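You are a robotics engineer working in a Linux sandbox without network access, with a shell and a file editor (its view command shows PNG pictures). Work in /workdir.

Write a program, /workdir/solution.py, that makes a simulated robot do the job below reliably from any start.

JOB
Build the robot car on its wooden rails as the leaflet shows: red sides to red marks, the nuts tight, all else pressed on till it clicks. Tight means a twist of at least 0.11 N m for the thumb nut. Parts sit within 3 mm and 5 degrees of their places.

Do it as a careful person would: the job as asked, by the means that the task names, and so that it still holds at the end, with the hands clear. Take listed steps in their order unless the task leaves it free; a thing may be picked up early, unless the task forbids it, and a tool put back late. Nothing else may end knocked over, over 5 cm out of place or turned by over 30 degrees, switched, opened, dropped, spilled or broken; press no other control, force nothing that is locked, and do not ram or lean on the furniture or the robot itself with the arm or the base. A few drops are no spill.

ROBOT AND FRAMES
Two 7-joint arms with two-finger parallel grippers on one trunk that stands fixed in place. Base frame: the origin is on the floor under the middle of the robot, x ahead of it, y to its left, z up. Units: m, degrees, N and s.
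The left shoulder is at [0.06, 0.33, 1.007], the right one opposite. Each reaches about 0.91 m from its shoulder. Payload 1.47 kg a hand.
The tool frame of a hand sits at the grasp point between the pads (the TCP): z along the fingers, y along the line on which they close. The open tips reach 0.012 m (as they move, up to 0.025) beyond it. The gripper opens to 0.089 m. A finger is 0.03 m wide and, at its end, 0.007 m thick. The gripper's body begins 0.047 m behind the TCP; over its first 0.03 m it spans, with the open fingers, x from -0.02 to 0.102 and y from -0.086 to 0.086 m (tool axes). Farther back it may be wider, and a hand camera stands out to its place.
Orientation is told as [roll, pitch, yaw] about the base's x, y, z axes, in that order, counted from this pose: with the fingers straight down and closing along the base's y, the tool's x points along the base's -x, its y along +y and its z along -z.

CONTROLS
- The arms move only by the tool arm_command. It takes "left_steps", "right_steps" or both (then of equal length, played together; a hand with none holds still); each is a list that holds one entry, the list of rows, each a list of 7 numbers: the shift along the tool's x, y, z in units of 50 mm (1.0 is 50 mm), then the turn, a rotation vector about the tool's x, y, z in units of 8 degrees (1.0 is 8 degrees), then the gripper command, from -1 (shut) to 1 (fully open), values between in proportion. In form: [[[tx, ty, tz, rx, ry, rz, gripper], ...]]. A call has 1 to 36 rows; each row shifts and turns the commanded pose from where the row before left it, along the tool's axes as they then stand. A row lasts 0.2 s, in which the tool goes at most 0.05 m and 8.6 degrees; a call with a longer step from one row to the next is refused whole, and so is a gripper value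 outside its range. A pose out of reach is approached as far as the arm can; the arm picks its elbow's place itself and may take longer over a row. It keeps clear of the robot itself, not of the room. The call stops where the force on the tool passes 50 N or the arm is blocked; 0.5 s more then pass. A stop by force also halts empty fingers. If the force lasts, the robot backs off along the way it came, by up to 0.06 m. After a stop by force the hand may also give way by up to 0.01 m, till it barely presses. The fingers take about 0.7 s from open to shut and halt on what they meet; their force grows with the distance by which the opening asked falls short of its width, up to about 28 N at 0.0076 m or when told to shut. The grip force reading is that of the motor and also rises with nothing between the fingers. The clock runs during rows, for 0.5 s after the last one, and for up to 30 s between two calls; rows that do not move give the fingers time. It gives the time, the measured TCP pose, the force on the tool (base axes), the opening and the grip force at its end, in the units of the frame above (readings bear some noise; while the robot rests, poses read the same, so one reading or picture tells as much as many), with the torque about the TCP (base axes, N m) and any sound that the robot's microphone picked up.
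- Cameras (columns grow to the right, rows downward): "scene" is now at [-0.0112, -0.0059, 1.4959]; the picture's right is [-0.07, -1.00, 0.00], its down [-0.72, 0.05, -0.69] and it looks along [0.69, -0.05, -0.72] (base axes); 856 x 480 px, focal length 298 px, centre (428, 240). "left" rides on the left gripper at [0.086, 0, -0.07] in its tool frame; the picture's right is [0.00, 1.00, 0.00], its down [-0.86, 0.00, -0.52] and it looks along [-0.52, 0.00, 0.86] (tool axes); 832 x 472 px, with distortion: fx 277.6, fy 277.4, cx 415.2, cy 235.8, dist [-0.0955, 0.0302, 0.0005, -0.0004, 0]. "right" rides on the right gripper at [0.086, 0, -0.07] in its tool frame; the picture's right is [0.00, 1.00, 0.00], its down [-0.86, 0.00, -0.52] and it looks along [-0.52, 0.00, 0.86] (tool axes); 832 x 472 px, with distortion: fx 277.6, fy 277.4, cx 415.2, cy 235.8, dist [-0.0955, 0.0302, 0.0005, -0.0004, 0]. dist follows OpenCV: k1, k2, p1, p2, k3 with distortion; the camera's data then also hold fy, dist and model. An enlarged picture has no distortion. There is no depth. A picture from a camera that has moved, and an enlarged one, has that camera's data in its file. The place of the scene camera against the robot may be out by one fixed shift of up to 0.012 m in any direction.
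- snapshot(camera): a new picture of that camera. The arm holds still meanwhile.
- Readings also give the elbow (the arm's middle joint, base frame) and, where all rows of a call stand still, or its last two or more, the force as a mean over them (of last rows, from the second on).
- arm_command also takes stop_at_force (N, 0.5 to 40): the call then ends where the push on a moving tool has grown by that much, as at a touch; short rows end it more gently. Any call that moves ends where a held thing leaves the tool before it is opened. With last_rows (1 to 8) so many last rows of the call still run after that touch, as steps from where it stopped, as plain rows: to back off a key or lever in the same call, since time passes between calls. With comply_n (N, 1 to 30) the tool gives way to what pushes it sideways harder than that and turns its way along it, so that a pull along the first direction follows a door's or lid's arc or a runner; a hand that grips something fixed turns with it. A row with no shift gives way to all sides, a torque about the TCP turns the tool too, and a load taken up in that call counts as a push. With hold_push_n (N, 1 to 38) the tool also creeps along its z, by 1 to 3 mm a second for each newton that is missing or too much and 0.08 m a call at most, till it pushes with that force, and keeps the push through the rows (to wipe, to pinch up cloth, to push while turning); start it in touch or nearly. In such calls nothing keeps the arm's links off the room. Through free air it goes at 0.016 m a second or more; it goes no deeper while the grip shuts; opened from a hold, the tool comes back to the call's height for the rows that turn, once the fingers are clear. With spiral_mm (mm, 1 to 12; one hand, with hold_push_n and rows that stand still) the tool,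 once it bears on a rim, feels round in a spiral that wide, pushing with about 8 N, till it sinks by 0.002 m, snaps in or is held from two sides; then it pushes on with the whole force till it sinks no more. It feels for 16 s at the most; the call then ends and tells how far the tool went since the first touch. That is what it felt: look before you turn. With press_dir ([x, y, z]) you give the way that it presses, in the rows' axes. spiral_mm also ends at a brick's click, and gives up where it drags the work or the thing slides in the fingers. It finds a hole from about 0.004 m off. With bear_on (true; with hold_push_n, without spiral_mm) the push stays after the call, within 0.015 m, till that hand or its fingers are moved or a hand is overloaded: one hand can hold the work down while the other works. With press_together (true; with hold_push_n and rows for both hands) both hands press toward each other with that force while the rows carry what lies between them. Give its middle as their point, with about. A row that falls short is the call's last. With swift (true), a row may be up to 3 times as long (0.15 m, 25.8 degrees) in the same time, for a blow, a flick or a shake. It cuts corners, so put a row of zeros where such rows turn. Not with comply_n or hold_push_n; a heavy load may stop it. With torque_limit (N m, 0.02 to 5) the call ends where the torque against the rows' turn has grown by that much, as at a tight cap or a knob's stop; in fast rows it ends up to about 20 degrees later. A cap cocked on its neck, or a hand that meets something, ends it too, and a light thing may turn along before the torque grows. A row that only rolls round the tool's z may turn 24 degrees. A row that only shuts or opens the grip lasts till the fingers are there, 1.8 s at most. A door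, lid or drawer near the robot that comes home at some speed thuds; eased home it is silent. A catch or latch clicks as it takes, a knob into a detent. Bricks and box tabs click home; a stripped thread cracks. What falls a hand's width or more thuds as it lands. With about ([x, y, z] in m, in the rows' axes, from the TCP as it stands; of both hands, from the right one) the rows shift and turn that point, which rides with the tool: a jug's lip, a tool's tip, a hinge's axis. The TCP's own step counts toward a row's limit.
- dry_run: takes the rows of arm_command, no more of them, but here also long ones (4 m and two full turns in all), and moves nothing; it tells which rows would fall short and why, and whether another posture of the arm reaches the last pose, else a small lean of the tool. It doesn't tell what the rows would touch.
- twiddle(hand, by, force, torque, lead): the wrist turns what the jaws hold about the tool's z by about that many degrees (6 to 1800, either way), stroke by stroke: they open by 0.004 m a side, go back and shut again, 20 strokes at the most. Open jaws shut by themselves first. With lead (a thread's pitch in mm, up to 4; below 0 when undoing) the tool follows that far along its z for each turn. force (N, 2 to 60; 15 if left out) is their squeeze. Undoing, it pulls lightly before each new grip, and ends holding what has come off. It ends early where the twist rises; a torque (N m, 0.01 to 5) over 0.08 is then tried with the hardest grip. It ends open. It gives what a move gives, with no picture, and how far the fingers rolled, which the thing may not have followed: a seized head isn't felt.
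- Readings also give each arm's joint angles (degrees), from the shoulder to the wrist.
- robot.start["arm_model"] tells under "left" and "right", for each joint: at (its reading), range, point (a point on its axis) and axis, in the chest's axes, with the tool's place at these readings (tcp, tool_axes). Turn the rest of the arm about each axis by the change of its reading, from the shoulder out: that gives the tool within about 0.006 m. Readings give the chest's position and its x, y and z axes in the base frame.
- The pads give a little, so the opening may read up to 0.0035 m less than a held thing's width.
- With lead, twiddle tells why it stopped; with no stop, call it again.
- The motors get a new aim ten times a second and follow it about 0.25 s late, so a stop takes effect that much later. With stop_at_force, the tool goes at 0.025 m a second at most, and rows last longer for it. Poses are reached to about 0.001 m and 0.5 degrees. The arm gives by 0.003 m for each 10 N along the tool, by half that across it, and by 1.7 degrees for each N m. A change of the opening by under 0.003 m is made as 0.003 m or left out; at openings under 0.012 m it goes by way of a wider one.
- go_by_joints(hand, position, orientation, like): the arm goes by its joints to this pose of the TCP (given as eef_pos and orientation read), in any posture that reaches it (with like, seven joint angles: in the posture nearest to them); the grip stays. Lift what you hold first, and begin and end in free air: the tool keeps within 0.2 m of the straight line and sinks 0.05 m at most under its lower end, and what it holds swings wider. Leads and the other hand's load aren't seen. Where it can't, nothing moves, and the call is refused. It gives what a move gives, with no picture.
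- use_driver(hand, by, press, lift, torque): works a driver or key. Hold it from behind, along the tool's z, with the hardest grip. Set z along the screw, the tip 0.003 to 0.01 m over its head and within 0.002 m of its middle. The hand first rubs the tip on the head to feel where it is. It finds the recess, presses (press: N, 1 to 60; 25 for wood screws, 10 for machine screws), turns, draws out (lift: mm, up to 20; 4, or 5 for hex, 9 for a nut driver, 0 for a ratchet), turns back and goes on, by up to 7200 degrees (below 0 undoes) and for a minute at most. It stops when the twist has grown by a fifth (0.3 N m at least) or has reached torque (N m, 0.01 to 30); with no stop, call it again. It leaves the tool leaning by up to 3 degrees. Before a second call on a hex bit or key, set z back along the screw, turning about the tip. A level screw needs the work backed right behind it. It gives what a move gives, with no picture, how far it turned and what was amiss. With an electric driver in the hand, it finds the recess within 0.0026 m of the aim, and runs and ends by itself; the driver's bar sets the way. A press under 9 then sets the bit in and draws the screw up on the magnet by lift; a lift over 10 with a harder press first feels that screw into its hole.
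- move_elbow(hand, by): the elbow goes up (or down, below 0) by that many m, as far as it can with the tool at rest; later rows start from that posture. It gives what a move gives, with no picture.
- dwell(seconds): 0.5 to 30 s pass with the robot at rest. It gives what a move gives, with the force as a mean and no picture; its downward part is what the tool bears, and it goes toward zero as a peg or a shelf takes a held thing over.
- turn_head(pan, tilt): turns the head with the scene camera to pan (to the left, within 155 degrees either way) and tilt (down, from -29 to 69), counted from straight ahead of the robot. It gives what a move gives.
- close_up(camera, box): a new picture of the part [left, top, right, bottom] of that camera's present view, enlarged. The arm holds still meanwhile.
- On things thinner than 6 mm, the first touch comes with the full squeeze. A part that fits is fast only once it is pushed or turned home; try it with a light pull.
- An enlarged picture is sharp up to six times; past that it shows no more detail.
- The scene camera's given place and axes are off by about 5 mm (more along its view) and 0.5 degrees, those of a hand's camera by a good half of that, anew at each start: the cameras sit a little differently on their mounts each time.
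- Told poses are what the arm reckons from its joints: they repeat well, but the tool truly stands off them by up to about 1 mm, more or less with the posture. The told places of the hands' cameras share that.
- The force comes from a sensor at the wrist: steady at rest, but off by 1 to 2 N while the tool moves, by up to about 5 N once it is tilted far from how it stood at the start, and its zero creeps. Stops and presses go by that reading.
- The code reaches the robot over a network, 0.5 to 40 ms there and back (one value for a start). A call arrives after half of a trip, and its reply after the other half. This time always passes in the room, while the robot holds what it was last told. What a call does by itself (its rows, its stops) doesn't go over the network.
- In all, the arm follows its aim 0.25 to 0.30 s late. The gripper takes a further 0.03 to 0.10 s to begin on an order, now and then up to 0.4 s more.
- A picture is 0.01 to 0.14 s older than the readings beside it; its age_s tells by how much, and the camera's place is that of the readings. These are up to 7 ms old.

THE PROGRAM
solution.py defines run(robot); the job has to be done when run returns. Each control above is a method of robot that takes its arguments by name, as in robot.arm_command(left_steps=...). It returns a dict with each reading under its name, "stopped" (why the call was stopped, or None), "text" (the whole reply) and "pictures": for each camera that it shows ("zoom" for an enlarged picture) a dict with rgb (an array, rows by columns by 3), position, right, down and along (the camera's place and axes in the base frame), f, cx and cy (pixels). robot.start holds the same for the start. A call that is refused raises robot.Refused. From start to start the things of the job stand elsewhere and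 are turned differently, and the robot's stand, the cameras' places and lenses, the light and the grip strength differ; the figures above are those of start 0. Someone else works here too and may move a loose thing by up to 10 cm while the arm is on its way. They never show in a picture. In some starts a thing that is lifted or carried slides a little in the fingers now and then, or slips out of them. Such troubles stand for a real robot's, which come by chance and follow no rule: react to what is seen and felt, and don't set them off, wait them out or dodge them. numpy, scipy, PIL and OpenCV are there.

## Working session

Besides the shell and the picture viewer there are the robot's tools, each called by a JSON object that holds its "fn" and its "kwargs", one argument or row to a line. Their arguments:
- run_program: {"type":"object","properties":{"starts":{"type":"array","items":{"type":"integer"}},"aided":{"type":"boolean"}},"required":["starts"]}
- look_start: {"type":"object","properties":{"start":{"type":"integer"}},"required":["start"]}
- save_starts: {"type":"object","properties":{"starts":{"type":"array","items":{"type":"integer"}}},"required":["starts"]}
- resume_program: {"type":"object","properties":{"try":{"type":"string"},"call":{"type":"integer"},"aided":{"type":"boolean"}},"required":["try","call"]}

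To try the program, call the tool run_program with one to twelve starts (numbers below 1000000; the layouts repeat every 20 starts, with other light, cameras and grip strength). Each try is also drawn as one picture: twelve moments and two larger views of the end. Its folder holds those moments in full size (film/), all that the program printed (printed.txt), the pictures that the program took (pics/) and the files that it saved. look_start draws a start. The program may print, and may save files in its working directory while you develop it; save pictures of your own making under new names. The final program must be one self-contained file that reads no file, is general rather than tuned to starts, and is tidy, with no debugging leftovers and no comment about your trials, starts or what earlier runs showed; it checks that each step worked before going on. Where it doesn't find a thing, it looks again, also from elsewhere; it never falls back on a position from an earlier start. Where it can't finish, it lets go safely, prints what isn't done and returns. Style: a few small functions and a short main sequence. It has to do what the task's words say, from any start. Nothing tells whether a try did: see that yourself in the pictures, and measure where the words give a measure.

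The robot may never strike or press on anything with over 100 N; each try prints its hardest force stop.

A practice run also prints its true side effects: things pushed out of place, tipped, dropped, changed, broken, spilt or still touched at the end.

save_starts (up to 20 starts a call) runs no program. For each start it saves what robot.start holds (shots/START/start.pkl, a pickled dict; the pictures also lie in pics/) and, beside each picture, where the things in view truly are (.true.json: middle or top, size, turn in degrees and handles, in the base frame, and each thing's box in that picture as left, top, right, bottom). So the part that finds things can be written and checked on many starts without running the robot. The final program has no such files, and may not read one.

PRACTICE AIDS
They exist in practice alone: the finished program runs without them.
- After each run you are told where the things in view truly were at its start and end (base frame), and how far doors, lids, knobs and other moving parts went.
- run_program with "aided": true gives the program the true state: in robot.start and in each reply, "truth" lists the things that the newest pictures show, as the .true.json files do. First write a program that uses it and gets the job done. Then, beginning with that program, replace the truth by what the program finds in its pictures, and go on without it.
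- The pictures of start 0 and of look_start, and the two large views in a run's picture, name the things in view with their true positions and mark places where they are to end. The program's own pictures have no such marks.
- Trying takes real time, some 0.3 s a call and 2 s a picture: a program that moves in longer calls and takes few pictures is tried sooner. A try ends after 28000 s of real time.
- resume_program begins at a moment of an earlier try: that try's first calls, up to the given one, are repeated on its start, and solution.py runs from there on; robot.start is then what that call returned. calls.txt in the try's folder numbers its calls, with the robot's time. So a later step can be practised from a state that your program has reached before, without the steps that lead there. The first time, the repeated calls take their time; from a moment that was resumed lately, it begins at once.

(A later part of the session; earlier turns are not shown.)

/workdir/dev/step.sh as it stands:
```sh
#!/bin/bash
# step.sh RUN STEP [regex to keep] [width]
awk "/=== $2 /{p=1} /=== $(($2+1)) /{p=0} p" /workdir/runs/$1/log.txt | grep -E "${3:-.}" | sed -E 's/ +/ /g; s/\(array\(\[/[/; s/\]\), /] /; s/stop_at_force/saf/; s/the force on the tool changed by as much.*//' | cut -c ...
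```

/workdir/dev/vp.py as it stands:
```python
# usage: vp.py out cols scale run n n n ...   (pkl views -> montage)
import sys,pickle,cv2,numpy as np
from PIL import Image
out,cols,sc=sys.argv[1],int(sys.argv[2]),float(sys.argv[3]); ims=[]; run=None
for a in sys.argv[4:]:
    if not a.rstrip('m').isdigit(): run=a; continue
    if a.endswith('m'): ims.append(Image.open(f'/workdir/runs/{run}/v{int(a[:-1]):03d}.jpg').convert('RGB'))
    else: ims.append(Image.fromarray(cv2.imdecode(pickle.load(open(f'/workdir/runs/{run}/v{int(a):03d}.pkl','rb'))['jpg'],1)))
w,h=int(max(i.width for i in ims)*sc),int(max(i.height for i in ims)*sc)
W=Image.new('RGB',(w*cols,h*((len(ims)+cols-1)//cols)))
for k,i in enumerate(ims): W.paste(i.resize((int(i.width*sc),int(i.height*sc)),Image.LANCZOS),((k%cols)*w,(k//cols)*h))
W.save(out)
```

```bash
cd /workdir; K="find|inspect|plan|TROUBLE|DROP|gripped|check|down|dry|look"; dev/step.sh 032_start44 8 "$K" 190; dev/step.sh 032_start46 9 "$K" 190;  dev/step.sh 032_start44 10 "$K" 190 | head -40
```

```text
[674] find spacer 119 13 0.77[ 713. -239. 768.] 0.71[ 713. -189. 770.] 0.72[713. 80. 769.] 0.46[816. -34. 770.]
[682] inspect 121 [0.7, 0.71, 0.62] [ 713.33 -239.12 768.64] up -z tilt 0 x@13 0.65
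[682] plan right 0.0 w 12.0 at (709,-239,803 lean 30 yaw -2 roll 0) to seat (796,-91,836 lean 30 yaw 0 roll -0)
[688] look 123 [-0.08 -0.38 -0.06] 1.0
[691] gripped 12.1 12.0 28.0 [-0.6 -0.8 -0.1] [-0.23 0.17 -0.04]
[698] DROP spacer cut 13 hover 15 at [ 81. -38. 82.83]
[698] TROUBLE spacer injected
[704] find spacer 126 12 0.68[ 816. -119. 769.] 0.74[713. 80. 769.] 0.50[817. -69. 769.] 0.70[ 713. -189. 769.]
[718] inspect 128 [0.3, 0.28, 0.51] [796.26 -90.98 800.98] up +z tilt 10 x@112 0.51
[718] TROUBLE spacer there is no way to take the spacer
[741] find spacer 132 13 0.65[ 815. -117. 770.] 0.52[817. -68. 767.] 0.73[713. 80. 767.] 0.68[ 713. -189. 768.]
[756] inspect 134 [0.31, 0.28, 0.52] [799. -90.54 801.45] up -z tilt 2 x@19 0.52
[792] find spacer 148 20 0.70[712. 80. 767.] 0.74[ 714. -191. 767.] 0.67[519. 287. 838.] 0.49[612. 235. 767.]
[803] inspect 150 [0.73, 0.75, 0.64] [712.7 79.72 768.04] up -z tilt 0 x@61 0.69
[803] plan left 0.01 w 12.0 at (708,81,803 lean 30 yaw -14 roll 0) to seat (668,-10,836 lean 30 yaw 0 roll -0)
[808] look 152 [0. 0.04 0.06] 1.0
[812] gripped 11.5 12.0 27.6 [-0.5 -0.2 -0.9] [0.08 0.34 0.36]
[818] DROP spacer cut 11 hover 12 at [-47. 45. 76.32]
[818] TROUBLE spacer injected
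[824] find spacer 155 24 0.53[671. -15. 800.] 0.74[ 714. -191. 768.] 0.71[516. 290. 830.] 0.70[ 524. -406. 808.]
[843] inspect 157 [0.29, 0.36, 0.66] [667.21 -13.82 802.86] up -z tilt 18 x@-63 0.67
[843] plan left 3.04 w 11.87 at (651,5,825 lean 34 yaw -33 roll 17) to [600. , 43.85] 'up +z tilt 0 x@60') (578,56,790 lean 38 yaw -30 roll 0)
[859] look 159 [ 0.2 -0.47 0. ] 0.98
[863] gripped 12.4 11.87 28.1 [-0.3 2.3 -0.2] [0.97 1.09 0.73]
[865] TROUBLE spacer the part has slipped out of the fingers
[871] find spacer 162 25 0.56[672. -10. 791.] 0.76[ 712. -191. 767.] 0.76[ 894. -247. 756.] 0.72[ 533. -410. 834.]
[888] inspect 164 [0.28, 0.36, 0.64] [671.06 -15.37 802.55] up -z tilt 16 x@13 0.64
[888] plan left 3.08 w 11.87 at (647,-13,828 lean 28 yaw 13 roll 16) to [600. , 63.36] 'up +z tilt 0 x@60') (580,75,794 lean 30 yaw -30 roll 0)
[902] look 166 [ 0.04 -0.03 -0.01] 0.98
[906] gripped 12.4 11.87 27.8 [-1.5 1.6 -0.5] [-0.2 0.82 0.71]
[908] TROUBLE spacer the part has slipped out of the fingers
[914] find spacer 169 18 0.78[ 528. -414. 821.] 0.70[ 714. -190. 767.] 0.51[672. 23. 788.] 0.74[892. 123. 757.]
[930] inspect 171 [0.19, 0.26, 0.31] [ 512.64 -392.05 804.19] up +x tilt 26 z@-91 0.31
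[937] inspect 173 [0.73, 0.73, 0.64] [ 713.37 -190.67 767.95] up -z tilt 0 x@12 0.67
[937] plan right 0.01 w 12.0 at (709,-192,803 lean 30 yaw 12 roll 0) to seat (669,-11,837 lean 30 yaw -1 roll 0)
[943] look 175 [ 0.07 -0.04 0.08] 1.0
[946] gripped 11.5 12.0 27.6 [ 0.2 -1.2 -0.2] [0.16 0.42 0.09]
[968] check 178 [-0.17 0.09 0.28 -0.07 -0.19 -0.04] 0.59 car [718.78 -55.22 783.05 -0.02 -0.06 -0.57] 0.98
[808] find spacer 144 12 0.71[ 713. -188. 767.] 0.54[ 682. -349. 855.] 0.57[ 534. -328. 800.] 0.56[ 533. -382. 842.]
[817] inspect 146 [0.7, 0.7, 0.62] [ 713.19 -189.05 768.43] up +z tilt 0 x@107 0.62
[817] plan right 0.0 w 12.0 at (709,-189,803 lean 30 yaw 2 roll 0) to seat (668,-99,836 lean 30 yaw 0 roll 0)
[823] look 148 [-0.13 -0.05 0.06] 1.0
[827] gripped 12.1 12.0 28.0 [-0.7 -0.8 0. ] [0.52 0.08 0.23]
[831] DROP spacer cut 4 hover 12 at [-27. -90.23 82.69]
[831] TROUBLE spacer injected
[838] find spacer 151 11 0.51[ 705. -150. 774.] 0.54[ 701. -164. 758.] 0.74[520. 288. 837.] 0.60[ 529. -416. 827.]
[852] inspect 153 [0.19, 0.66, 0.61] [ 705.97 -163.49 755.42] up +y tilt 0 z@106 0.6
[852] plan right 5.16 w 11.89 at (703,-154,778 lean 7 yaw -74 roll -0) to [ 620. , -193.08] 'up +x tilt 0 z@180') (610,-193,780 lean 7 yaw 0 roll 0)
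[864] look 155 [-0.01 0.01 0.79] 0.85
[868] gripped 11.2 11.89 28.5 [0.3 0.3 0.4] [ 0.43 0.44 -0.29]
[876] down [ 0.5 0.21 -0.53] [0.2 0. 0.6]
[883] find spacer 157 10 0.70[ 621. -188. 756.] 0.76[523. 284. 847.] 0.76[ 532. -409. 837.] 0.54[526. -15. 817.]
[892] inspect 159 [0.17, 0.58, 0.56] [ 620.67 -192.42 755.32] up +x tilt 0 z@-1 0.52
[892] plan right 4.98 w 11.89 at (622,-192,777 lean 0 yaw -1 roll 0) to [ 600. , -153.08] 'up -x tilt 0 z@-30') (602,-154,779 lean 0 yaw -30 roll 0)
[906] look 161 [-0.42 -0.4 0.16] 0.94
[909] gripped 11.2 11.89 28.0 [0.2 0.4 0.6] [ 0.6 0.03 -0.28]
[917] down [-0.13 -0.37 -0.05] [0.6 0.2 0.6]
[924] find spacer 163 10 0.59[ 600. -153. 757.] 0.73[518. 290. 833.] 0.56[505. 307. 788.] 0.56[ 534. -407. 844.]
[934] inspect 165 [0.18, 0.68, 0.67] [ 599.3 -153.35 755.32] up -x tilt 0 z@-30 0.66
[934] plan right 4.77 w 11.89 at (607,-158,778 lean 8 yaw -30 roll -0) to [ 620. , -193.08] 'up +x tilt 0 z@180') (629,-193,780 lean 7 yaw 0 roll 0)
[945] look 167 [-0.04 0.25 0.5 ] 0.85
[948] gripped 11.2 11.89 27.8 [-0.1 0.1 0.2] [ 0.22 -0.23 0.06]
[956] down [ 0.16 0.04 -0.94] [-0.1 0. 0.7]
[962] find spacer 169 12 0.69[ 620. -189. 758.] 0.62[ 622. -162. 788.] 0.72[521. 287. 839.] 0.64[ 534. -406. 843.]
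[971] inspect 171 [0.17, 0.55, 0.48] [ 620.56 -193.07 755.34] up +x tilt 0 z@-180 0.49
[971] plan right 5.1 w 11.89 at (637,-193,777 lean 0 yaw 0 roll 0) to [ 620. , -253.08] 'up +x tilt 0 z@180') (637,-253,779 lean 0 yaw 0 roll 0)
[981] look 173 [-0.34 -0.05 0.36] 0.89
[984] gripped 11.2 11.89 27.4 [0.2 0.2 0.2] [0.4 0.27 0.27]
[992] down [ 0.33 -0.35 -1.51] [0.2 0.3 0.8]
[998] find spacer 175 11 0.70[ 621. -249. 755.] 0.80[ 536. -406. 844.] 0.76[520. 288. 838.] 0.50[495. 38. 756.]
[1008] inspect 177 [0.18, 0.54, 0.52] [ 622.01 -253.21 755.32] up -y tilt 0 z@-180 0.48
[1008] plan right 5.02 w 11.89 at (622,-253,778 lean 7 yaw 0 roll -0) to [ 620. , -193.08] 'up +y tilt 0 z@180') (620,-193,780 lean 7 yaw -0 roll -0)
[1018] look 179 [-0.43 -0.24 0.58] 0.88
[1022] gripped 11.2 11.89 27.7 [-0.2 -0.2 0.6] [ 0.2 0.03 -0.11]
[1029] down [ 0.26 -0.14 -1.01] [ 0. -0.1 0.6]
[1036] find spacer 181 12 0.60[ 621. -197. 756.] 0.63[ 623. -165. 785.] 0.73[521. 287. 840.] 0.56[507. 304. 797.]
[1045] inspect 183 [0.19, 0.56, 0.51] [ 620.47 -191.71 755.82] up -x tilt 0 z@0 0.51
[1045] plan right 5.14 w 11.89 at (632,-192,778 lean 0 yaw 0 roll -0) to [ 620. , -253.08] 'up +x tilt 0 z@180') (632,-253,779 lean 0 yaw 0 roll 0)
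```

```bash
cd /workdir; K="find|inspect|plan|TROUBLE|DROP|gripped|check|down|dry|look"; dev/step.sh 032_start46 15 "$K| r \{| l \{" 180;  dev/step.sh 032_start47 3 "$K" 180 | head -34
```

```text
[1337] find thumb nut 243 17 0.67[ 797. -135. 758.] 0.66[ 806. -106. 829.] 0.62[812. -81. 824.] 0.50[ 894. -187. 758.]
[1347] inspect 245 [0.71, 0.84, 0.8] [ 797.98 -132.59 757.29] up -z tilt 0 x@133 0.79
[1347] plan right 9.45 w 17.91 at (796,-139,781 lean 30 yaw 73 roll 0) to [ 620. , -215.14] 'up -z tilt 0 x@90') (613,-215,780 lean 30 yaw 0 roll 0)
[1360] look 247 [-0.94 0.94 0.22] 0.93
[1362] r {'saf': 6} [ 795.85 -138.24 797.46] F [-0.2 -1.6 0.8] T [0.22 0.07 0.04] gap 23.6 in row 6 (right hand): 
[1362] TROUBLE thumb nut something is in the way to the thumb nut
[1366] find thumb nut 250 24 0.64[ 797. -135. 756.] 0.57[ 875. -263. 780.] 0.57[805. -12. 837.] 0.48[ 528. -376. 818.]
[1387] inspect 252 [0.69, 0.84, 0.79] [ 797.75 -132.52 756.85] up -z tilt 0 x@178 0.79
[1387] plan right 9.86 w 17.91 at (788,-149,776 lean 68 yaw 58 roll -0) to [ 580. , -136.68] 'up -y tilt 0 z@120') (589,-153,778 lean -23 yaw -60 roll -0)
[1399] look 254 [-0.78 0.08 0.02] 0.95
[1401] r {'saf': 6} [ 787.35 -148.27 807.48] F [-0.5 -1. 1.7] T [ 0.02 -0.01 0.04] gap 23.6 in row 4 (right hand): 
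[1401] TROUBLE thumb nut something is in the way to the thumb nut
[1404] find thumb nut 257 21 0.71[ 797. -134. 757.] 0.52[ 840. -268. 835.] 0.61[816. 8. 816.] 0.52[ 519. -432. 790.]
[1424] inspect 259 [0.69, 0.86, 0.81] [ 797.81 -132.57 755.51] up -z tilt 0 x@134 0.8
[1424] plan right 11.06 w 17.91 at (794,-145,779 lean 53 yaw 74 roll 0) to [ 600. , -176.47] 'up -y tilt 0 z@150') (621,-188,772 lean -38 yaw -30 roll -0)
[1435] look 261 [-0.24 0.19 0.02] 0.99
[1438] r {'saf': 6} [ 794.77 -143.59 797.59] F [-0.4 0.2 1.1] T [0.04 0.03 0.04] gap 23.9 in row 6 (right hand): 
[1438] TROUBLE thumb nut something is in the way to the thumb nut
[1441] find thumb nut 264 24 0.68[ 796. -134. 758.] 0.72[675. 13. 818.] 0.60[815. 8. 815.] 0.54[ 896. -269. 759.]
[1461] inspect 266 [0.7, 0.86, 0.78] [ 797.63 -132.76 755.67] up -z tilt 0 x@133 0.8
[1461] plan right 11.08 w 17.91 at (787,-149,774 lean 68 yaw 58 roll 0) to [ 600. , -176.14] 'up -y tilt 0 z@150') (616,-186,778 lean -23 yaw -30 roll -0)
[1473] look 268 [-0.36 0.5 0.18] 0.96
[1474] r {'saf': 6} [ 788.1 -148.42 807.44] F [-0.5 -0.8 1. ] T [0.04 0.01 0.02] gap 23.6 in row 3 (right hand): 
[1474] TROUBLE thumb nut something is in the way to the thumb nut
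[1478] find thumb nut 271 23 0.66[ 797. -134. 757.] 0.71[ 881. -135. 774.] 0.61[808. -5. 830.] 0.41[ 546. -225. 823.]
[1496] inspect 273 [0.69, 0.87, 0.8] [ 797.58 -132.36 756.53] up -z tilt 0 x@133 0.81
[1496] plan right 10.99 w 17.91 at (795,-140,779 lean -23 yaw -107 roll -0) to [ 620. , -216.42] 'up -z tilt 0 x@120') (624,-224,779 lean -22 yaw -60 roll -0)
[1510] look 275 [-0.86 -1.97 -0.03] 0.98
[1514] gripped 18.4 17.91 28.1 [-0.1 -1.7 1.1] [ 0.58 -0.21 1.02]
[1518] r {} [ 623.82 -223.8 865.65] F [-0.7 -0.7 -1.2] T [ 0.16 0.03 -0.05] gap 4.9 in row 13 (right hand): the held thing left the tool; the commanded {'heard': 'thud'}
[1518] TROUBLE thumb nut the part has slipped out of the fingers
[1525] find thumb nut 278 19 0.98[ 625. -196. 757.] 0.85[675. 4. 827.] 0.59[ 534. -420. 835.] 0.50[ 540. -241. 805.]
[1542] inspect 280 [0.73, 0.86, 0.8] [ 624.23 -194.78 756.97] up -z tilt 0 x@136 0.8
[1542] plan right 7.95 w 17.91 at (628,-208,779 lean 53 yaw 106 roll 0) to [ 600. , -156.58] 'up -y tilt 0 z@120') (611,-175,773 lean -38 yaw -60 roll -0)
[1555] look 282 [-0.98 0.44 -0.14] 0.98
[1559] gripped 18.7 17.91 27.7 [-0.4 -0.7 0. ] [ 0.49 -0.58 0.16]
[1570] r {'saf': 2.5} [ 612.08 -176.97 778.59] F [ 0. -1.1 0.1] T [ 0.17 0.04 -0.06] gap 18.7 in row 7 (right hand): 
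[1570] down [ 0.74 -1.05 6.35] [ 0. -1.1 0.1]
[1578] find thumb nut 284 21 0.67[ 595. -161. 758.] 0.70[813. 3. 821.] 0.43[ 546. -183. 806.] 0.59[ 895. -266. 761.]
[1590] inspect 286 [0.36, 0.63, 0.59] [ 596.36 -160.7 759.63] up -x tilt 0 z@119 0.57
[1590] plan right 5.04 w 11.9 at (600,-159,783 lean 15 yaw 29 roll -0) to [ 600. , -156.58] 'up -x tilt 0 z@60') (604,-159,783 lean 15 yaw -30 roll -0)
[1601] look 288 [-0.18 0.57 0.02] 0.96
[1605] gripped 12.1 11.9 27.9 [ 0.1 -1.2 -0.1] [0.23 0.4 0.18]
[1613] r {'saf': 2.5} [ 604. -158.9 783.11] F [ 0.4 -1. 0. ] T [0.17 0.11 0.03] gap 12.1 in row 11 (right hand): 
[1613] down [-0.22 0.27 0.37] [ 0.4 -1. 0. ]
[1619] find thumb nut 290 19 0.74[ 598. -156. 758.] 0.44[ 554. -169. 840.] 0.61[ 868. -264. 792.] 0.59[ 538. -345. 802.]
[1630] inspect 292 [0.39, 0.56, 0.5] [ 599.54 -156.21 759.5 ] up +y tilt 0 z@59 0.5
[1637] inspect 294 [0.14, 0.24, 0.29] [ 535. -234.27 809.35] up +x tilt 35 z@180 0.29
[1645] inspect 296 [0.21, 0.38, 0.36] [ 909.74 -267. 759.89] up -y tilt 0 z@93 0.32
[1653] inspect 298 [0.14, 0.25, 0.24] [ 537.63 -357.34 757.77] up +y tilt 0 z@0 0.19
[1658] find thumb nut 300 62 0.77[ 599. -154. 761.] 0.93[618. 226. 790.] 0.79[901. 145. 761.] 0.77[917. 23. 784.]
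[1685] inspect 302 [0.42, 0.42, 0.49] [ 600.25 -156.87 760.04] up +y tilt 7 z@60 0.49
[1695] inspect 304 [0.41, 0.5, 0.55] [620.2 237.84 774.03] up +y tilt 26 z@-89 0.55
[1695] plan left 4.29 w 17.91 at (622,210,782 lean -40 yaw -88 roll 4) to [580. , 123.42] 'up +z tilt 0 x@0') (565,123,781 lean 68 yaw 0 roll 0)
[1707] look 306 [0.52 0.7 0.63] 0.21
[1707] TROUBLE thumb nut the thumb nut has moved
[1712] find thumb nut 309 23 0.81[ 598. -154. 760.] 0.81[676. 14. 817.] 0.66[519. 17. 803.] 0.55[ 547. -204. 810.]
[1731] inspect 311 [0.41, 0.53, 0.53] [ 600.57 -156.37 758.54] up +x tilt 4 z@58 0.53
[1741] inspect 313 [0.2, 0.25, 0.67] [670.95 -10.08 832.93] up +z tilt 3 x@168 0.67
[1748] inspect 315 [0.17, 0.28, 0.28] [523.04 26.49 814.37] up +x tilt 8 z@179 0.29
[1757] inspect 317 [0.13, 0.22, 0.29] [ 535.62 -265.34 771.28] up +y tilt 18 z@-0 0.29
[1763] find thumb nut 319 57 0.73[ 598. -155. 758.] 0.91[621. 219. 799.] 0.87[669. -10. 835.] 0.83[906. 10. 810.]
[1791] inspect 321 [0.41, 0.54, 0.51] [ 600.25 -156.35 759.42] up -x tilt 0 z@59 0.48
[1800] inspect 323 [0.41, 0.5, 0.57] [617.64 236.38 787.69] up +x tilt 25 z@91 0.57
[1800] plan left 3.85 w 17.91 at (615,257,802 lean -27 yaw 91 roll 10) to [580. , 103.45] 'up +z tilt 0 x@0') (564,103,776 lean 68 yaw 0 roll 0)
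[1813] look 325 [ 0.29 0.51 -0.12] 0.15
[1813] TROUBLE thumb nut the thumb nut has moved
[338] find strap 64 15 0.84[ 589. -260. 764.] 0.70[538. 21. 849.] 0.36[ 716. -217. 763.] 0.58[526. 27. 812.]
[351] inspect 66 [0.78, 0.76, 0.64] [ 587.74 -259.17 763.05] up +z tilt 0 x@-180 0.7
[351] plan right 0.24 w 31.0 at (585,-259,791 lean 25 yaw 0 roll 0) to seat (754,-89,825 lean 25 yaw -0 roll 0)
[357] look 68 [-0.58 -0.08 -0.02] 1.0
[360] gripped 30.8 31.0 27.6 [-0.5 -0.6 0.3] [-0.21 0.36 0.23]
[363] TROUBLE strap the part has slipped out of the fingers
[369] find strap 71 13 0.96[ 579. -261. 755.] 0.67[ 584. -291. 766.] 0.71[611. 239. 761.] 0.60[532. 207. 841.]
[382] inspect 73 [0.24, 0.88, 0.83] [ 579.69 -260.67 756.63] up -x tilt 0 z@179 0.82
[382] plan right 4.47 w 30.88 at (577,-261,779 lean 7 yaw -1 roll -0) to [ 620. , -195.13] 'up +x tilt 0 z@180') (617,-195,778 lean 7 yaw 0 roll 0)
[395] look 75 [-0.78 -0.11 -0.3 ] 0.99
[399] gripped 30.8 30.88 27.9 [-0.7 -0.5 0.1] [ 0.49 0.03 -0.31]
[407] down [ 0.01 0.13 -0.17] [-0.2 -0.6 0.9]
[413] find strap 77 11 0.82[ 622. -194. 755.] 0.72[ 555. -318. 848.] 0.70[611. 239. 761.] 0.55[510. 216. 781.]
[420] inspect 79 [0.21, 0.9, 0.84] [ 621.24 -194.88 757.28] up +x tilt 0 z@180 0.84
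[420] plan right 4.49 w 30.88 at (618,-195,779 lean 7 yaw -0 roll 0) to [ 600. , -135.13] 'up +x tilt 0 z@180') (597,-135,778 lean 7 yaw 0 roll 0)
[432] look 81 [-0.27 -0.26 -0.36] 0.98
[436] gripped 30.8 30.88 28.3 [-0.7 -1. 0.4] [ 0.09 -0.58 -0.7 ]
[443] down [-0.03 -0.21 0.16] [-0.4 -0.6 0.9]
[449] find strap 83 11 0.98[ 601. -134. 755.] 0.69[ 552. -324. 838.] 0.65[508. 218. 772.] 0.65[614. 239. 761.]
[458] inspect 85 [0.21, 0.88, 0.77] [ 600.7 -134.89 757.69] up +x tilt 0 z@-179 0.82
[458] plan right 4.47 w 30.88 at (598,-135,780 lean 7 yaw 1 roll 0) to [ 620. , -195.13] 'up +x tilt 0 z@180') (617,-195,778 lean 7 yaw 0 roll 0)
[468] look 87 [-0.2 -0.21 -0.69] 0.98
[472] gripped 30.8 30.88 28.0 [-0.3 -0.9 0.6] [ 0.07 -0.23 0.13]
[479] down [0.63 0.53 0.25] [-0.6 -0.8 1.6]
[485] find strap 89 13 0.83[ 622. -194. 755.] 0.78[ 553. -322. 841.] 0.67[611. 239. 763.] 0.62[516. 210. 800.]
[494] inspect 91 [0.22, 0.89, 0.83] [ 621.57 -194.61 756.63] up +x tilt 0 z@-180 0.83
[494] plan right 4.61 w 30.8 at (625,-195,781 lean 22 yaw 0 roll 0) to [ 580. , -155.13] 'up +x tilt 0 z@180') (584,-155,781 lean 22 yaw 0 roll 0)
[504] look 93 [-0.26 0.11 0.21] 0.99
[507] gripped 30.8 30.8 27.9 [-0.7 -0.8 1. ] [-0.24 0.05 0.27]
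[511] TROUBLE strap the part has slipped out of the fingers
[517] find strap 96 10 0.90[ 584. -152. 756.] 0.67[611. 239. 763.] 0.64[508. 217. 770.] 0.56[530. 203. 839.]
[529] inspect 98 [0.21, 0.9, 0.83] [ 583.18 -152.33 756.18] up +x tilt 0 z@-180 0.84
[529] plan right 4.79 w 30.8 at (587,-152,781 lean 22 yaw 0 roll 0) to [ 620. , -194.78] 'up +x tilt 0 z@180') (624,-195,781 lean 22 yaw 0 roll 0)
[537] look 100 [-0.29 -0.16 0.37] 0.99
```

```bash
cd /workdir; python3 dev/vp.py /tmp/a.png 3 0.55 032_start46 157m 158m 159 164m 165m 171
```

```text
(no output)
```

View /tmp/a.png

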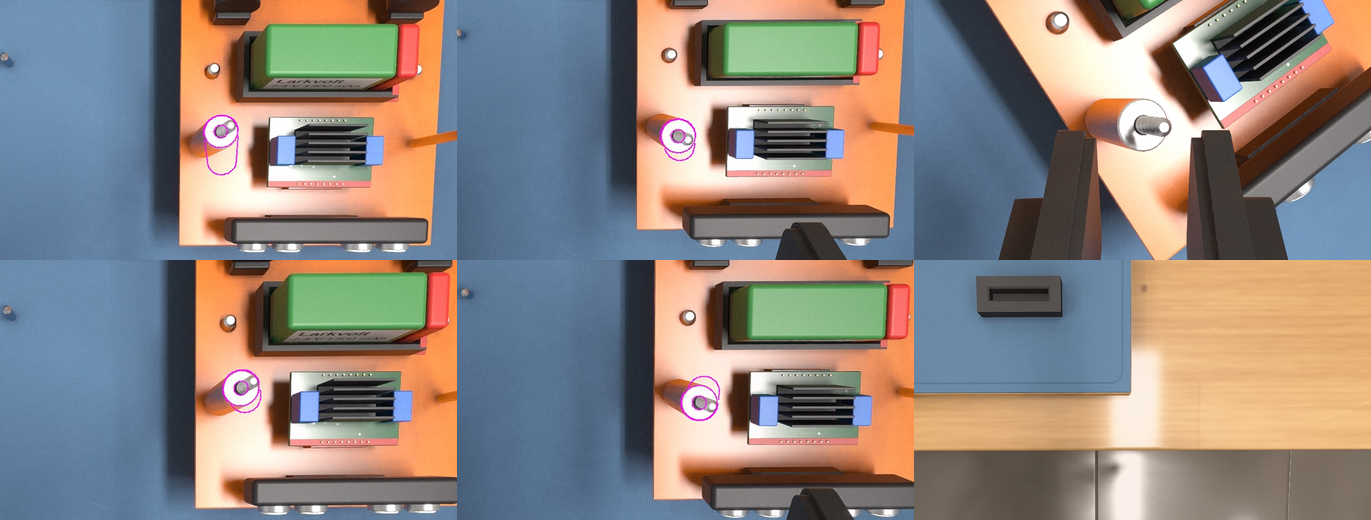

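```bash
cd /workdir; K="inspect|plan|TROUBLE|DROP|gripped|check|down|dry|sight|slid"; dev/step.sh 032_start48 17 "$K" 170 | head -42;  dev/step.sh 032_start46 17 "$K" 170 | tail -14; for s in 47:4 44:6 48:10 47:0; do dev/step.sh 032_start${s%:*} ${s#*:} "plan|TROUBLE|down" 170; done
```

```text
[2561] inspect 424 [0.78, 0.11, 0.61] [ 820.08 -343.82 794.02] up +z tilt 0 x@-1 0.64
[2561] plan right 0.04 w 8.0 at (815,-344,810 lean 28 yaw -1 roll 0) to seat (780,-54,883 lean 28 yaw -0 roll 0)
[2571] gripped 8.4 8.0 27.9 [ 0.7 -2.4 0.6] [ 0.11 -0.02 -0.18]
[2576] DROP antenna cut 6 hover 19 at [ 87.4 -195.53 106.22]
[2576] TROUBLE antenna injected
[2601] inspect 431 [0.26, 0.79, 0.77] [ 804.37 -263.59 757.06] up -y tilt 0 z@103 0.77
[2601] plan right 5.89 w 8.14 at (797,-261,781 lean 8 yaw 103 roll 15) to [ 620. , -214.34] 'up -x tilt 0 z@0') (624,-214,782 lean 8 yaw 0 roll 0)
[2618] gripped 7.7 8.14 27.8 [ 0.4 -1.3 0.5] [ 0.29 -0.48 -0.03]
[2625] slid 434 [-0. -0.01 0.78 -0.01 -1.37 0.19] 1.0
[2628] down [ 0.58 0.44 -0.23] [ 0.6 -1.3 1. ]
[2645] inspect 437 [0.2, 0.69, 0.71] [ 620.39 -213.63 754.24] up -x tilt 22 z@0 0.71
[2645] TROUBLE antenna there is no way to take the antenna
[2670] inspect 443 [0.2, 0.74, 0.69] [ 620.07 -213.54 755.4 ] up -x tilt 0 z@0 0.69
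[2670] plan right 3.0 w 8.3 at (625,-214,780 lean -15 yaw 0 roll 0) to seat (761,-55,873 lean 75 yaw -0 roll 0)
[2682] gripped 7.7 8.3 27.9 [0.5 0.2 1.5] [0.21 0.03 0.06]
[2689] slid 446 [-0.43 0.02 0.12 -0.01 -2.01 -0.05] 0.95
[2689] sight 446 car [720.91 -54.49 784.11 0. 0. -0.09] 0.0 42 off [ -1.07 -30.52 22.87 0.02 2.3 0.06]
[2699] slid 448 [0.07 0.01 0.41 0.01 0. 0.02] 0.95
[2699] sight 448 car [719.36 -53.55 784.11 0. 0. 0.37] 0.0 42 off [ 0.49 -29.73 22.59 -0.25 -0.08 -0.12]
[2710] slid 450 [0.07 0. 0.41 0.01 0.01 0.05] 0.95
[2710] sight 450 car [719.34 -53.45 784.11 0. 0. 0.42] 0.0 42 off [ -0.35 -30.16 23.11 0.08 0.19 0.16]
[2713] TROUBLE antenna the place of the antenna is not to be seen
[2721] slid 452 [ 0.06 -0.08 0.01 0.03 0.04 0.14] 1.0
[2724] down [ 0.6 0.35 -0.33] [ 0.5 -0.4 1.4]
[2749] inspect 457 [0.2, 0.76, 0.75] [ 620.77 -212.87 755.77] up -y tilt 0 z@0 0.7
[2749] plan right 2.79 w 8.13 at (619,-213,781 lean -22 yaw 0 roll 0) to seat (761,-55,867 lean 68 yaw -0 roll 0)
[2762] gripped 7.7 8.13 27.9 [0.4 0. 1.1] [0.5 0.24 0.35]
[2768] slid 460 [-0.82 0.02 0.48 -0.03 -2.01 -0.09] 0.98
[2768] sight 460 car [721.25 -54.62 784.11 0. 0. -0.1 ] 0.0 45 off [ -0.71 -30.13 22.44 -0.13 1.95 0.07]
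[2778] slid 462 [-0.11 0.06 0.25 -0.04 -0.2 -0.09] 0.96
[2778] sight 462 car [719.45 -53.46 784.11 0. 0. 0.42] 0.0 45 off [ 0.19 -30.19 22.49 -0.14 0.26 -0.26]
[2788] slid 464 [-0.16 -0. 0.44 0.01 -0.14 0.03] 0.98
[2788] sight 464 car [719.47 -53.62 784.11 0. 0. 0.41] 0.0 45 off [ 0.23 -29.86 22.77 0.13 0.12 0.16]
[2791] TROUBLE antenna the place of the antenna is not to be seen
[2798] slid 466 [ 0.17 -0.04 0.15 0.03 0.31 0.14] 0.98
[2801] down [ 0.5 0.08 -0.17] [0.4 0. 1.1]
[2823] inspect 471 [0.2, 0.73, 0.69] [ 621.58 -212.38 755.11] up +y tilt 0 z@0 0.67
[2823] plan right 3.03 w 8.05 at (623,-212,781 lean -22 yaw 0 roll 0) to seat (760,-54,870 lean 68 yaw -0 roll 0)
[2837] gripped 7.7 8.05 28.0 [0.5 0. 1.3] [ 0.77 -0.2 0.14]
[2843] slid 474 [-1.09 0. -0.12 0.01 -1.96 0.06] 1.0
[2843] sight 474 car [720.84 -54.3 784.11 0. 0. -0.05] 0.0 42 off [ -1.61 -29.4 22.94 0.13 1.77 -0.01]
[2853] slid 476 [-0.14 0. 0.29 -0.02 -0.17 -0.06] 0.95
[2148] plan right 3.34 w 7.97 at (623,-250,778 lean -7 yaw -90 roll 0) to seat (763,-56,884 lean 82 yaw 0 roll 0)
[2163] gripped 7.2 7.97 27.5 [ 0.5 -1.1 -0.7] [-0.57 0.18 -0.14]
[2170] slid 383 [-0.28 0.05 0.5 0. -1.14 -0.01] 1.0
[2170] sight 383 car [720.13 -56.44 783.27 0. 0. 0.09] 0.0 31 off [ -0.41 -30.02 22.69 0.02 1.19 -0.22]
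[2181] slid 385 [-0.18 0.02 0.34 0. -0.09 0.04] 0.94
[2181] sight 385 car [718.07 -54.95 783.27 0. 0. 0.27] 0.0 32 off [ -0.09 -30.28 23.19 0.2 -0.12 0.4 ]
[2193] slid 387 [-0.15 0. 0.25 -0.01 -0.11 -0.08] 0.9
[2193] sight 387 car [718.05 -55.04 783.27 0. 0. 0.26] 0.0 31 off [ 0.03 -30.15 22.51 0.04 0.26 -0.27]
[2196] TROUBLE antenna the place of the antenna is not to be seen
[2231] inspect 393 [0.21, 0.81, 0.78] [ 617.51 -234.24 754.68] up -x tilt 0 z@-77 0.75
[2231] plan right 3.14 w 8.01 at (619,-240,780 lean -37 yaw -77 roll 0) to seat (760,-57,873 lean 52 yaw 0 roll 0)
[2247] gripped 7.9 8.01 28.0 [ 0.2 -1.1 -0.2] [-0.28 0.84 -0.14]
[2254] slid 396 [-1.13 0.01 0.04 -0.05 -1.45 -0.05] 0.97
[2254] sight 396 car [719.74 -55.44 782.86 0. -0.01 -0.13] 0.89 63 off [ -1.02 -30.67 22.83 0.11 1.39 0.32]
[670] plan right 0.71 w 56.0 at (650,-269,790 lean 25 yaw -0 roll 0) to seat (699,-55,825 lean 25 yaw -0 roll 0)
[684] TROUBLE power pack injected
[698] plan right 6.08 w 18.95 at (653,-310,787 lean -23 yaw -89 roll -0) to [ 620. , -214.85] 'up -y tilt 0 z@-0') (598,-215,819 lean 68 yaw -0 roll 0)
[739] down [-0.13 0.64 -0.4 ] [-1.6 -1.4 0.7]
[752] plan right 3.51 w 18.98 at (598,-215,812 lean 60 yaw -0 roll -0) to [ 640. , -274.85] 'up +z tilt 0 x@30') (657,-304,786 lean -30 yaw -60 roll 0)
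[772] TROUBLE power pack the part has slipped out of the fingers
[787] plan right 5.56 w 27.96 at (620,-202,782 lean 15 yaw 4 roll 4) to [ 620. , -275.12] 'up -x tilt 0 z@60') (588,-257,782 lean 15 yaw -30 roll -0)
[812] down [-0.34 0.47 -0.22] [-0.6 -0.8 0.6]
[825] plan right 4.3 w 55.79 at (636,-249,777 lean -37 yaw 60 roll 0) to [ 620. , -215.12] 'up +z tilt 0 x@0') (603,-215,794 lean 52 yaw 0 roll 0)
[856] down [-0.35 -0.19 -0.67] [-1.4 -1.4 1. ]
[869] plan right 1.1 w 56.0 at (617,-215,789 lean 25 yaw -1 roll 0) to seat (699,-55,825 lean 25 yaw -0 roll 0)
[431] plan right 0.35 w 76.0 at (588,-354,784 lean 25 yaw 1 roll 0) to seat (634,-53,816 lean 25 yaw 0 roll 0)
[446] TROUBLE headlight bar injected
[464] plan right 3.15 w 13.23 at (590,-290,783 lean 20 yaw -89 roll 1) to [ 620. , -214.47] 'up +z tilt 0 x@30') (607,-193,788 lean -0 yaw -60 roll 0)
[495] down [ 0.18 0.12 -0.59] [0.3 0.2 0.4]
[511] plan right 7.72 w 13.24 at (621,-213,785 lean 1 yaw -60 roll 3) to [ 620. , -194.47] 'up -z tilt 0 x@120') (619,-195,777 lean 0 yaw 30 roll 0)
[536] down [0.27 0.42 6.39] [ 0.4 -0.2 0.5]
[553] plan right 3.09 w 13.24 at (617,-196,781 lean 15 yaw 30 roll 0) to [ 620. , -274.47] 'up +z tilt 0 x@30') (618,-270,782 lean 15 yaw -60 roll 0)
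[580] down [ 0.23 0.05 -0.15] [0.3 0.2 0. ]
[595] plan right 0.85 w 76.0 at (621,-274,782 lean 25 yaw 30 roll 0) to seat (634,-54,818 lean 25 yaw -0 roll 0)
[1173] plan left 4.49 w 11.88 at (640,240,779 lean -7 yaw -0 roll 0) to [600. , 107.46] 'up +z tilt 0 x@90') (579,107,796 lean 82 yaw -0 roll 0)
[1184] TROUBLE spacer the spacer has moved
[1212] plan left 6.46 w 11.88 at (732,28,782 lean 15 yaw -12 roll 0) to [600. , 126.64] 'up +y tilt 0 z@-0') (587,127,783 lean 15 yaw -0 roll 0)
[1235] down [-0.93 0.27 -2.13] [-0.5 -0.1 1.1]
[1250] plan left 4.37 w 11.89 at (599,126,779 lean 0 yaw -0 roll -0) to [620. , 106.64] 'up +x tilt 0 z@180') (617,107,780 lean 0 yaw 0 roll 0)
[1271] down [ 0.36 -0.33 -1.52] [ 0.3 -0.4 1.1]
[1286] plan left 3.56 w 11.89 at (609,107,778 lean 53 yaw -0 roll -0) to [600. , 146.64] 'up +z tilt 0 x@0') (600,125,781 lean -38 yaw -90 roll 0)
[1312] down [-0.11 -0.3 -0.34] [-0.4 -0.5 3.8]
[1328] plan left 0.0 w 12.0 at (595,146,803 lean 30 yaw 2 roll 0) to seat (669,-99,837 lean 30 yaw -0 roll 0)
[39] plan left 0.73 w 19.0 at (606,81,790 lean 25 yaw 0 roll 0) to seat (753,-19,823 lean 25 yaw -0 roll 0)
[56] TROUBLE left motor injected
[73] plan left 5.63 w 63.0 at (724,51,778 lean 23 yaw -47 roll 0) to [600. , 65.22] 'up +y tilt 0 z@30') (585,57,777 lean 23 yaw 30 roll 0)
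[108] down [0.35 0.44 0.78] [-0.3 -0.8 -0.1]
[120] plan left 6.2 w 63.0 at (614,73,776 lean -38 yaw 30 roll 0) to [660. , 85.22] 'up +z tilt 0 x@90') (648,85,778 lean 52 yaw -0 roll 0)
[135] TROUBLE left motor something is in the way to the left motor
[148] plan left 7.03 w 5.24 at (607,93,794 lean -22 yaw 30 roll 0) to [660. , 85.33] 'up +z tilt 0 x@90') (632,106,781 lean 68 yaw -0 roll 0)
[178] down [-0.05 -0.26 0.06] [ 0.2 -1.3 -0.3]
[192] plan left 1.5 w 19.0 at (666,85,789 lean 25 yaw 91 roll 0) to seat (754,-20,824 lean 25 yaw 0 roll 0)
```

```bash
cd /workdir; K="inspect|plan|TROUBLE|DROP|gripped|check|down|dry|sight|slid|short|hold_push"; dev/step.sh 032_start44 12 "$K" 170 ; dev/step.sh 032_start48 13 "find|inspect|DROP" 170 | head -6;  python3 dev/vp.py /tmp/a.png 3 0.55 032_start46 286m 287m 292m 293m 311m 312m
```

```text
[1209] inspect 210 [0.74, 0.73, 0.64] [ 697.87 -319.12 756.57] up +z tilt 0 x@-68 0.67
[1209] plan right 0.33 w 18.5 at (695,-319,782 lean 32 yaw -8 roll 0) to seat (796,-15,853 lean 32 yaw 0 roll 0)
[1220] gripped 18.7 18.5 27.7 [-0.7 -0.7 -0.2] [ 0.34 -0.05 1.09]
[1224] DROP thumb nut cut 2 hover 21 at [ -22.02 -265.5 70.56]
[1224] TROUBLE thumb nut injected
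[1245] inspect 217 [0.79, 0.76, 0.7] [ 697.4 -318.99 756.84] up +z tilt 0 x@103 0.71
[1245] plan right 0.08 w 18.5 at (694,-319,782 lean 32 yaw -2 roll 0) to seat (796,-15,855 lean 32 yaw 0 roll 0)
[1255] gripped 18.4 18.5 28.0 [-0.9 -0.8 -0.2] [0.1 0.5 0.26]
[1260] slid 220 [ 0.48 0.07 -0.47 -0. -1.61 -0.09] 0.97
[1260] sight 220 car [718.43 -52.76 783.65 0. -0.18 0.16] 0.99 125 off [ 0.42 -0.46 26.97 0.08 1.78 0.47]
[1263] slid 221 [ 0.1 -0. -0.04 -0. -0.04 0.01] 0.95
[1263] sight 221 car [718.56 -52.89 783.91 -0.01 -0.13 0.18] 0.99 111 off [-0.66 -0.18 13.88 -0.08 0.09 -0.07]
[1267] short [ 0.29 -0.26 7.29]
[1267] short [ 0.29 -0.26 7.29]
[1268] short [ 0.28 -0.26 5.19]
[1268] short [ 0.24 -0.21 5.19]
[1483] find thumb nut 267 13 0.88[ 750. -319. 756.] 0.93[ 699. -369. 757.] 0.84[ 750. -369. 756.] 0.39[ 803. -213. 756.]
[1491] inspect 269 [0.76, 0.73, 0.67] [ 748.96 -318.71 756.9 ] up +z tilt 0 x@86 0.68
[1508] DROP thumb nut cut 17 hover 18 at [ 81.01 -38. 64.28]
[1514] find thumb nut 274 13 0.93[ 699. -368. 758.] 0.72[ 810. -108. 825.] 0.70[829. -60. 793.] 0.85[ 749. -369. 758.]
[1529] inspect 276 [0.71, 0.7, 0.64] [ 699.24 -368.99 757.72] up +z tilt 0 x@-57 0.63
[1617] find thumb nut 288 14 0.91[ 700. -369. 757.] 0.86[ 749. -369. 756.] 0.77[804. -98. 837.] 0.70[819. -72. 813.]
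```

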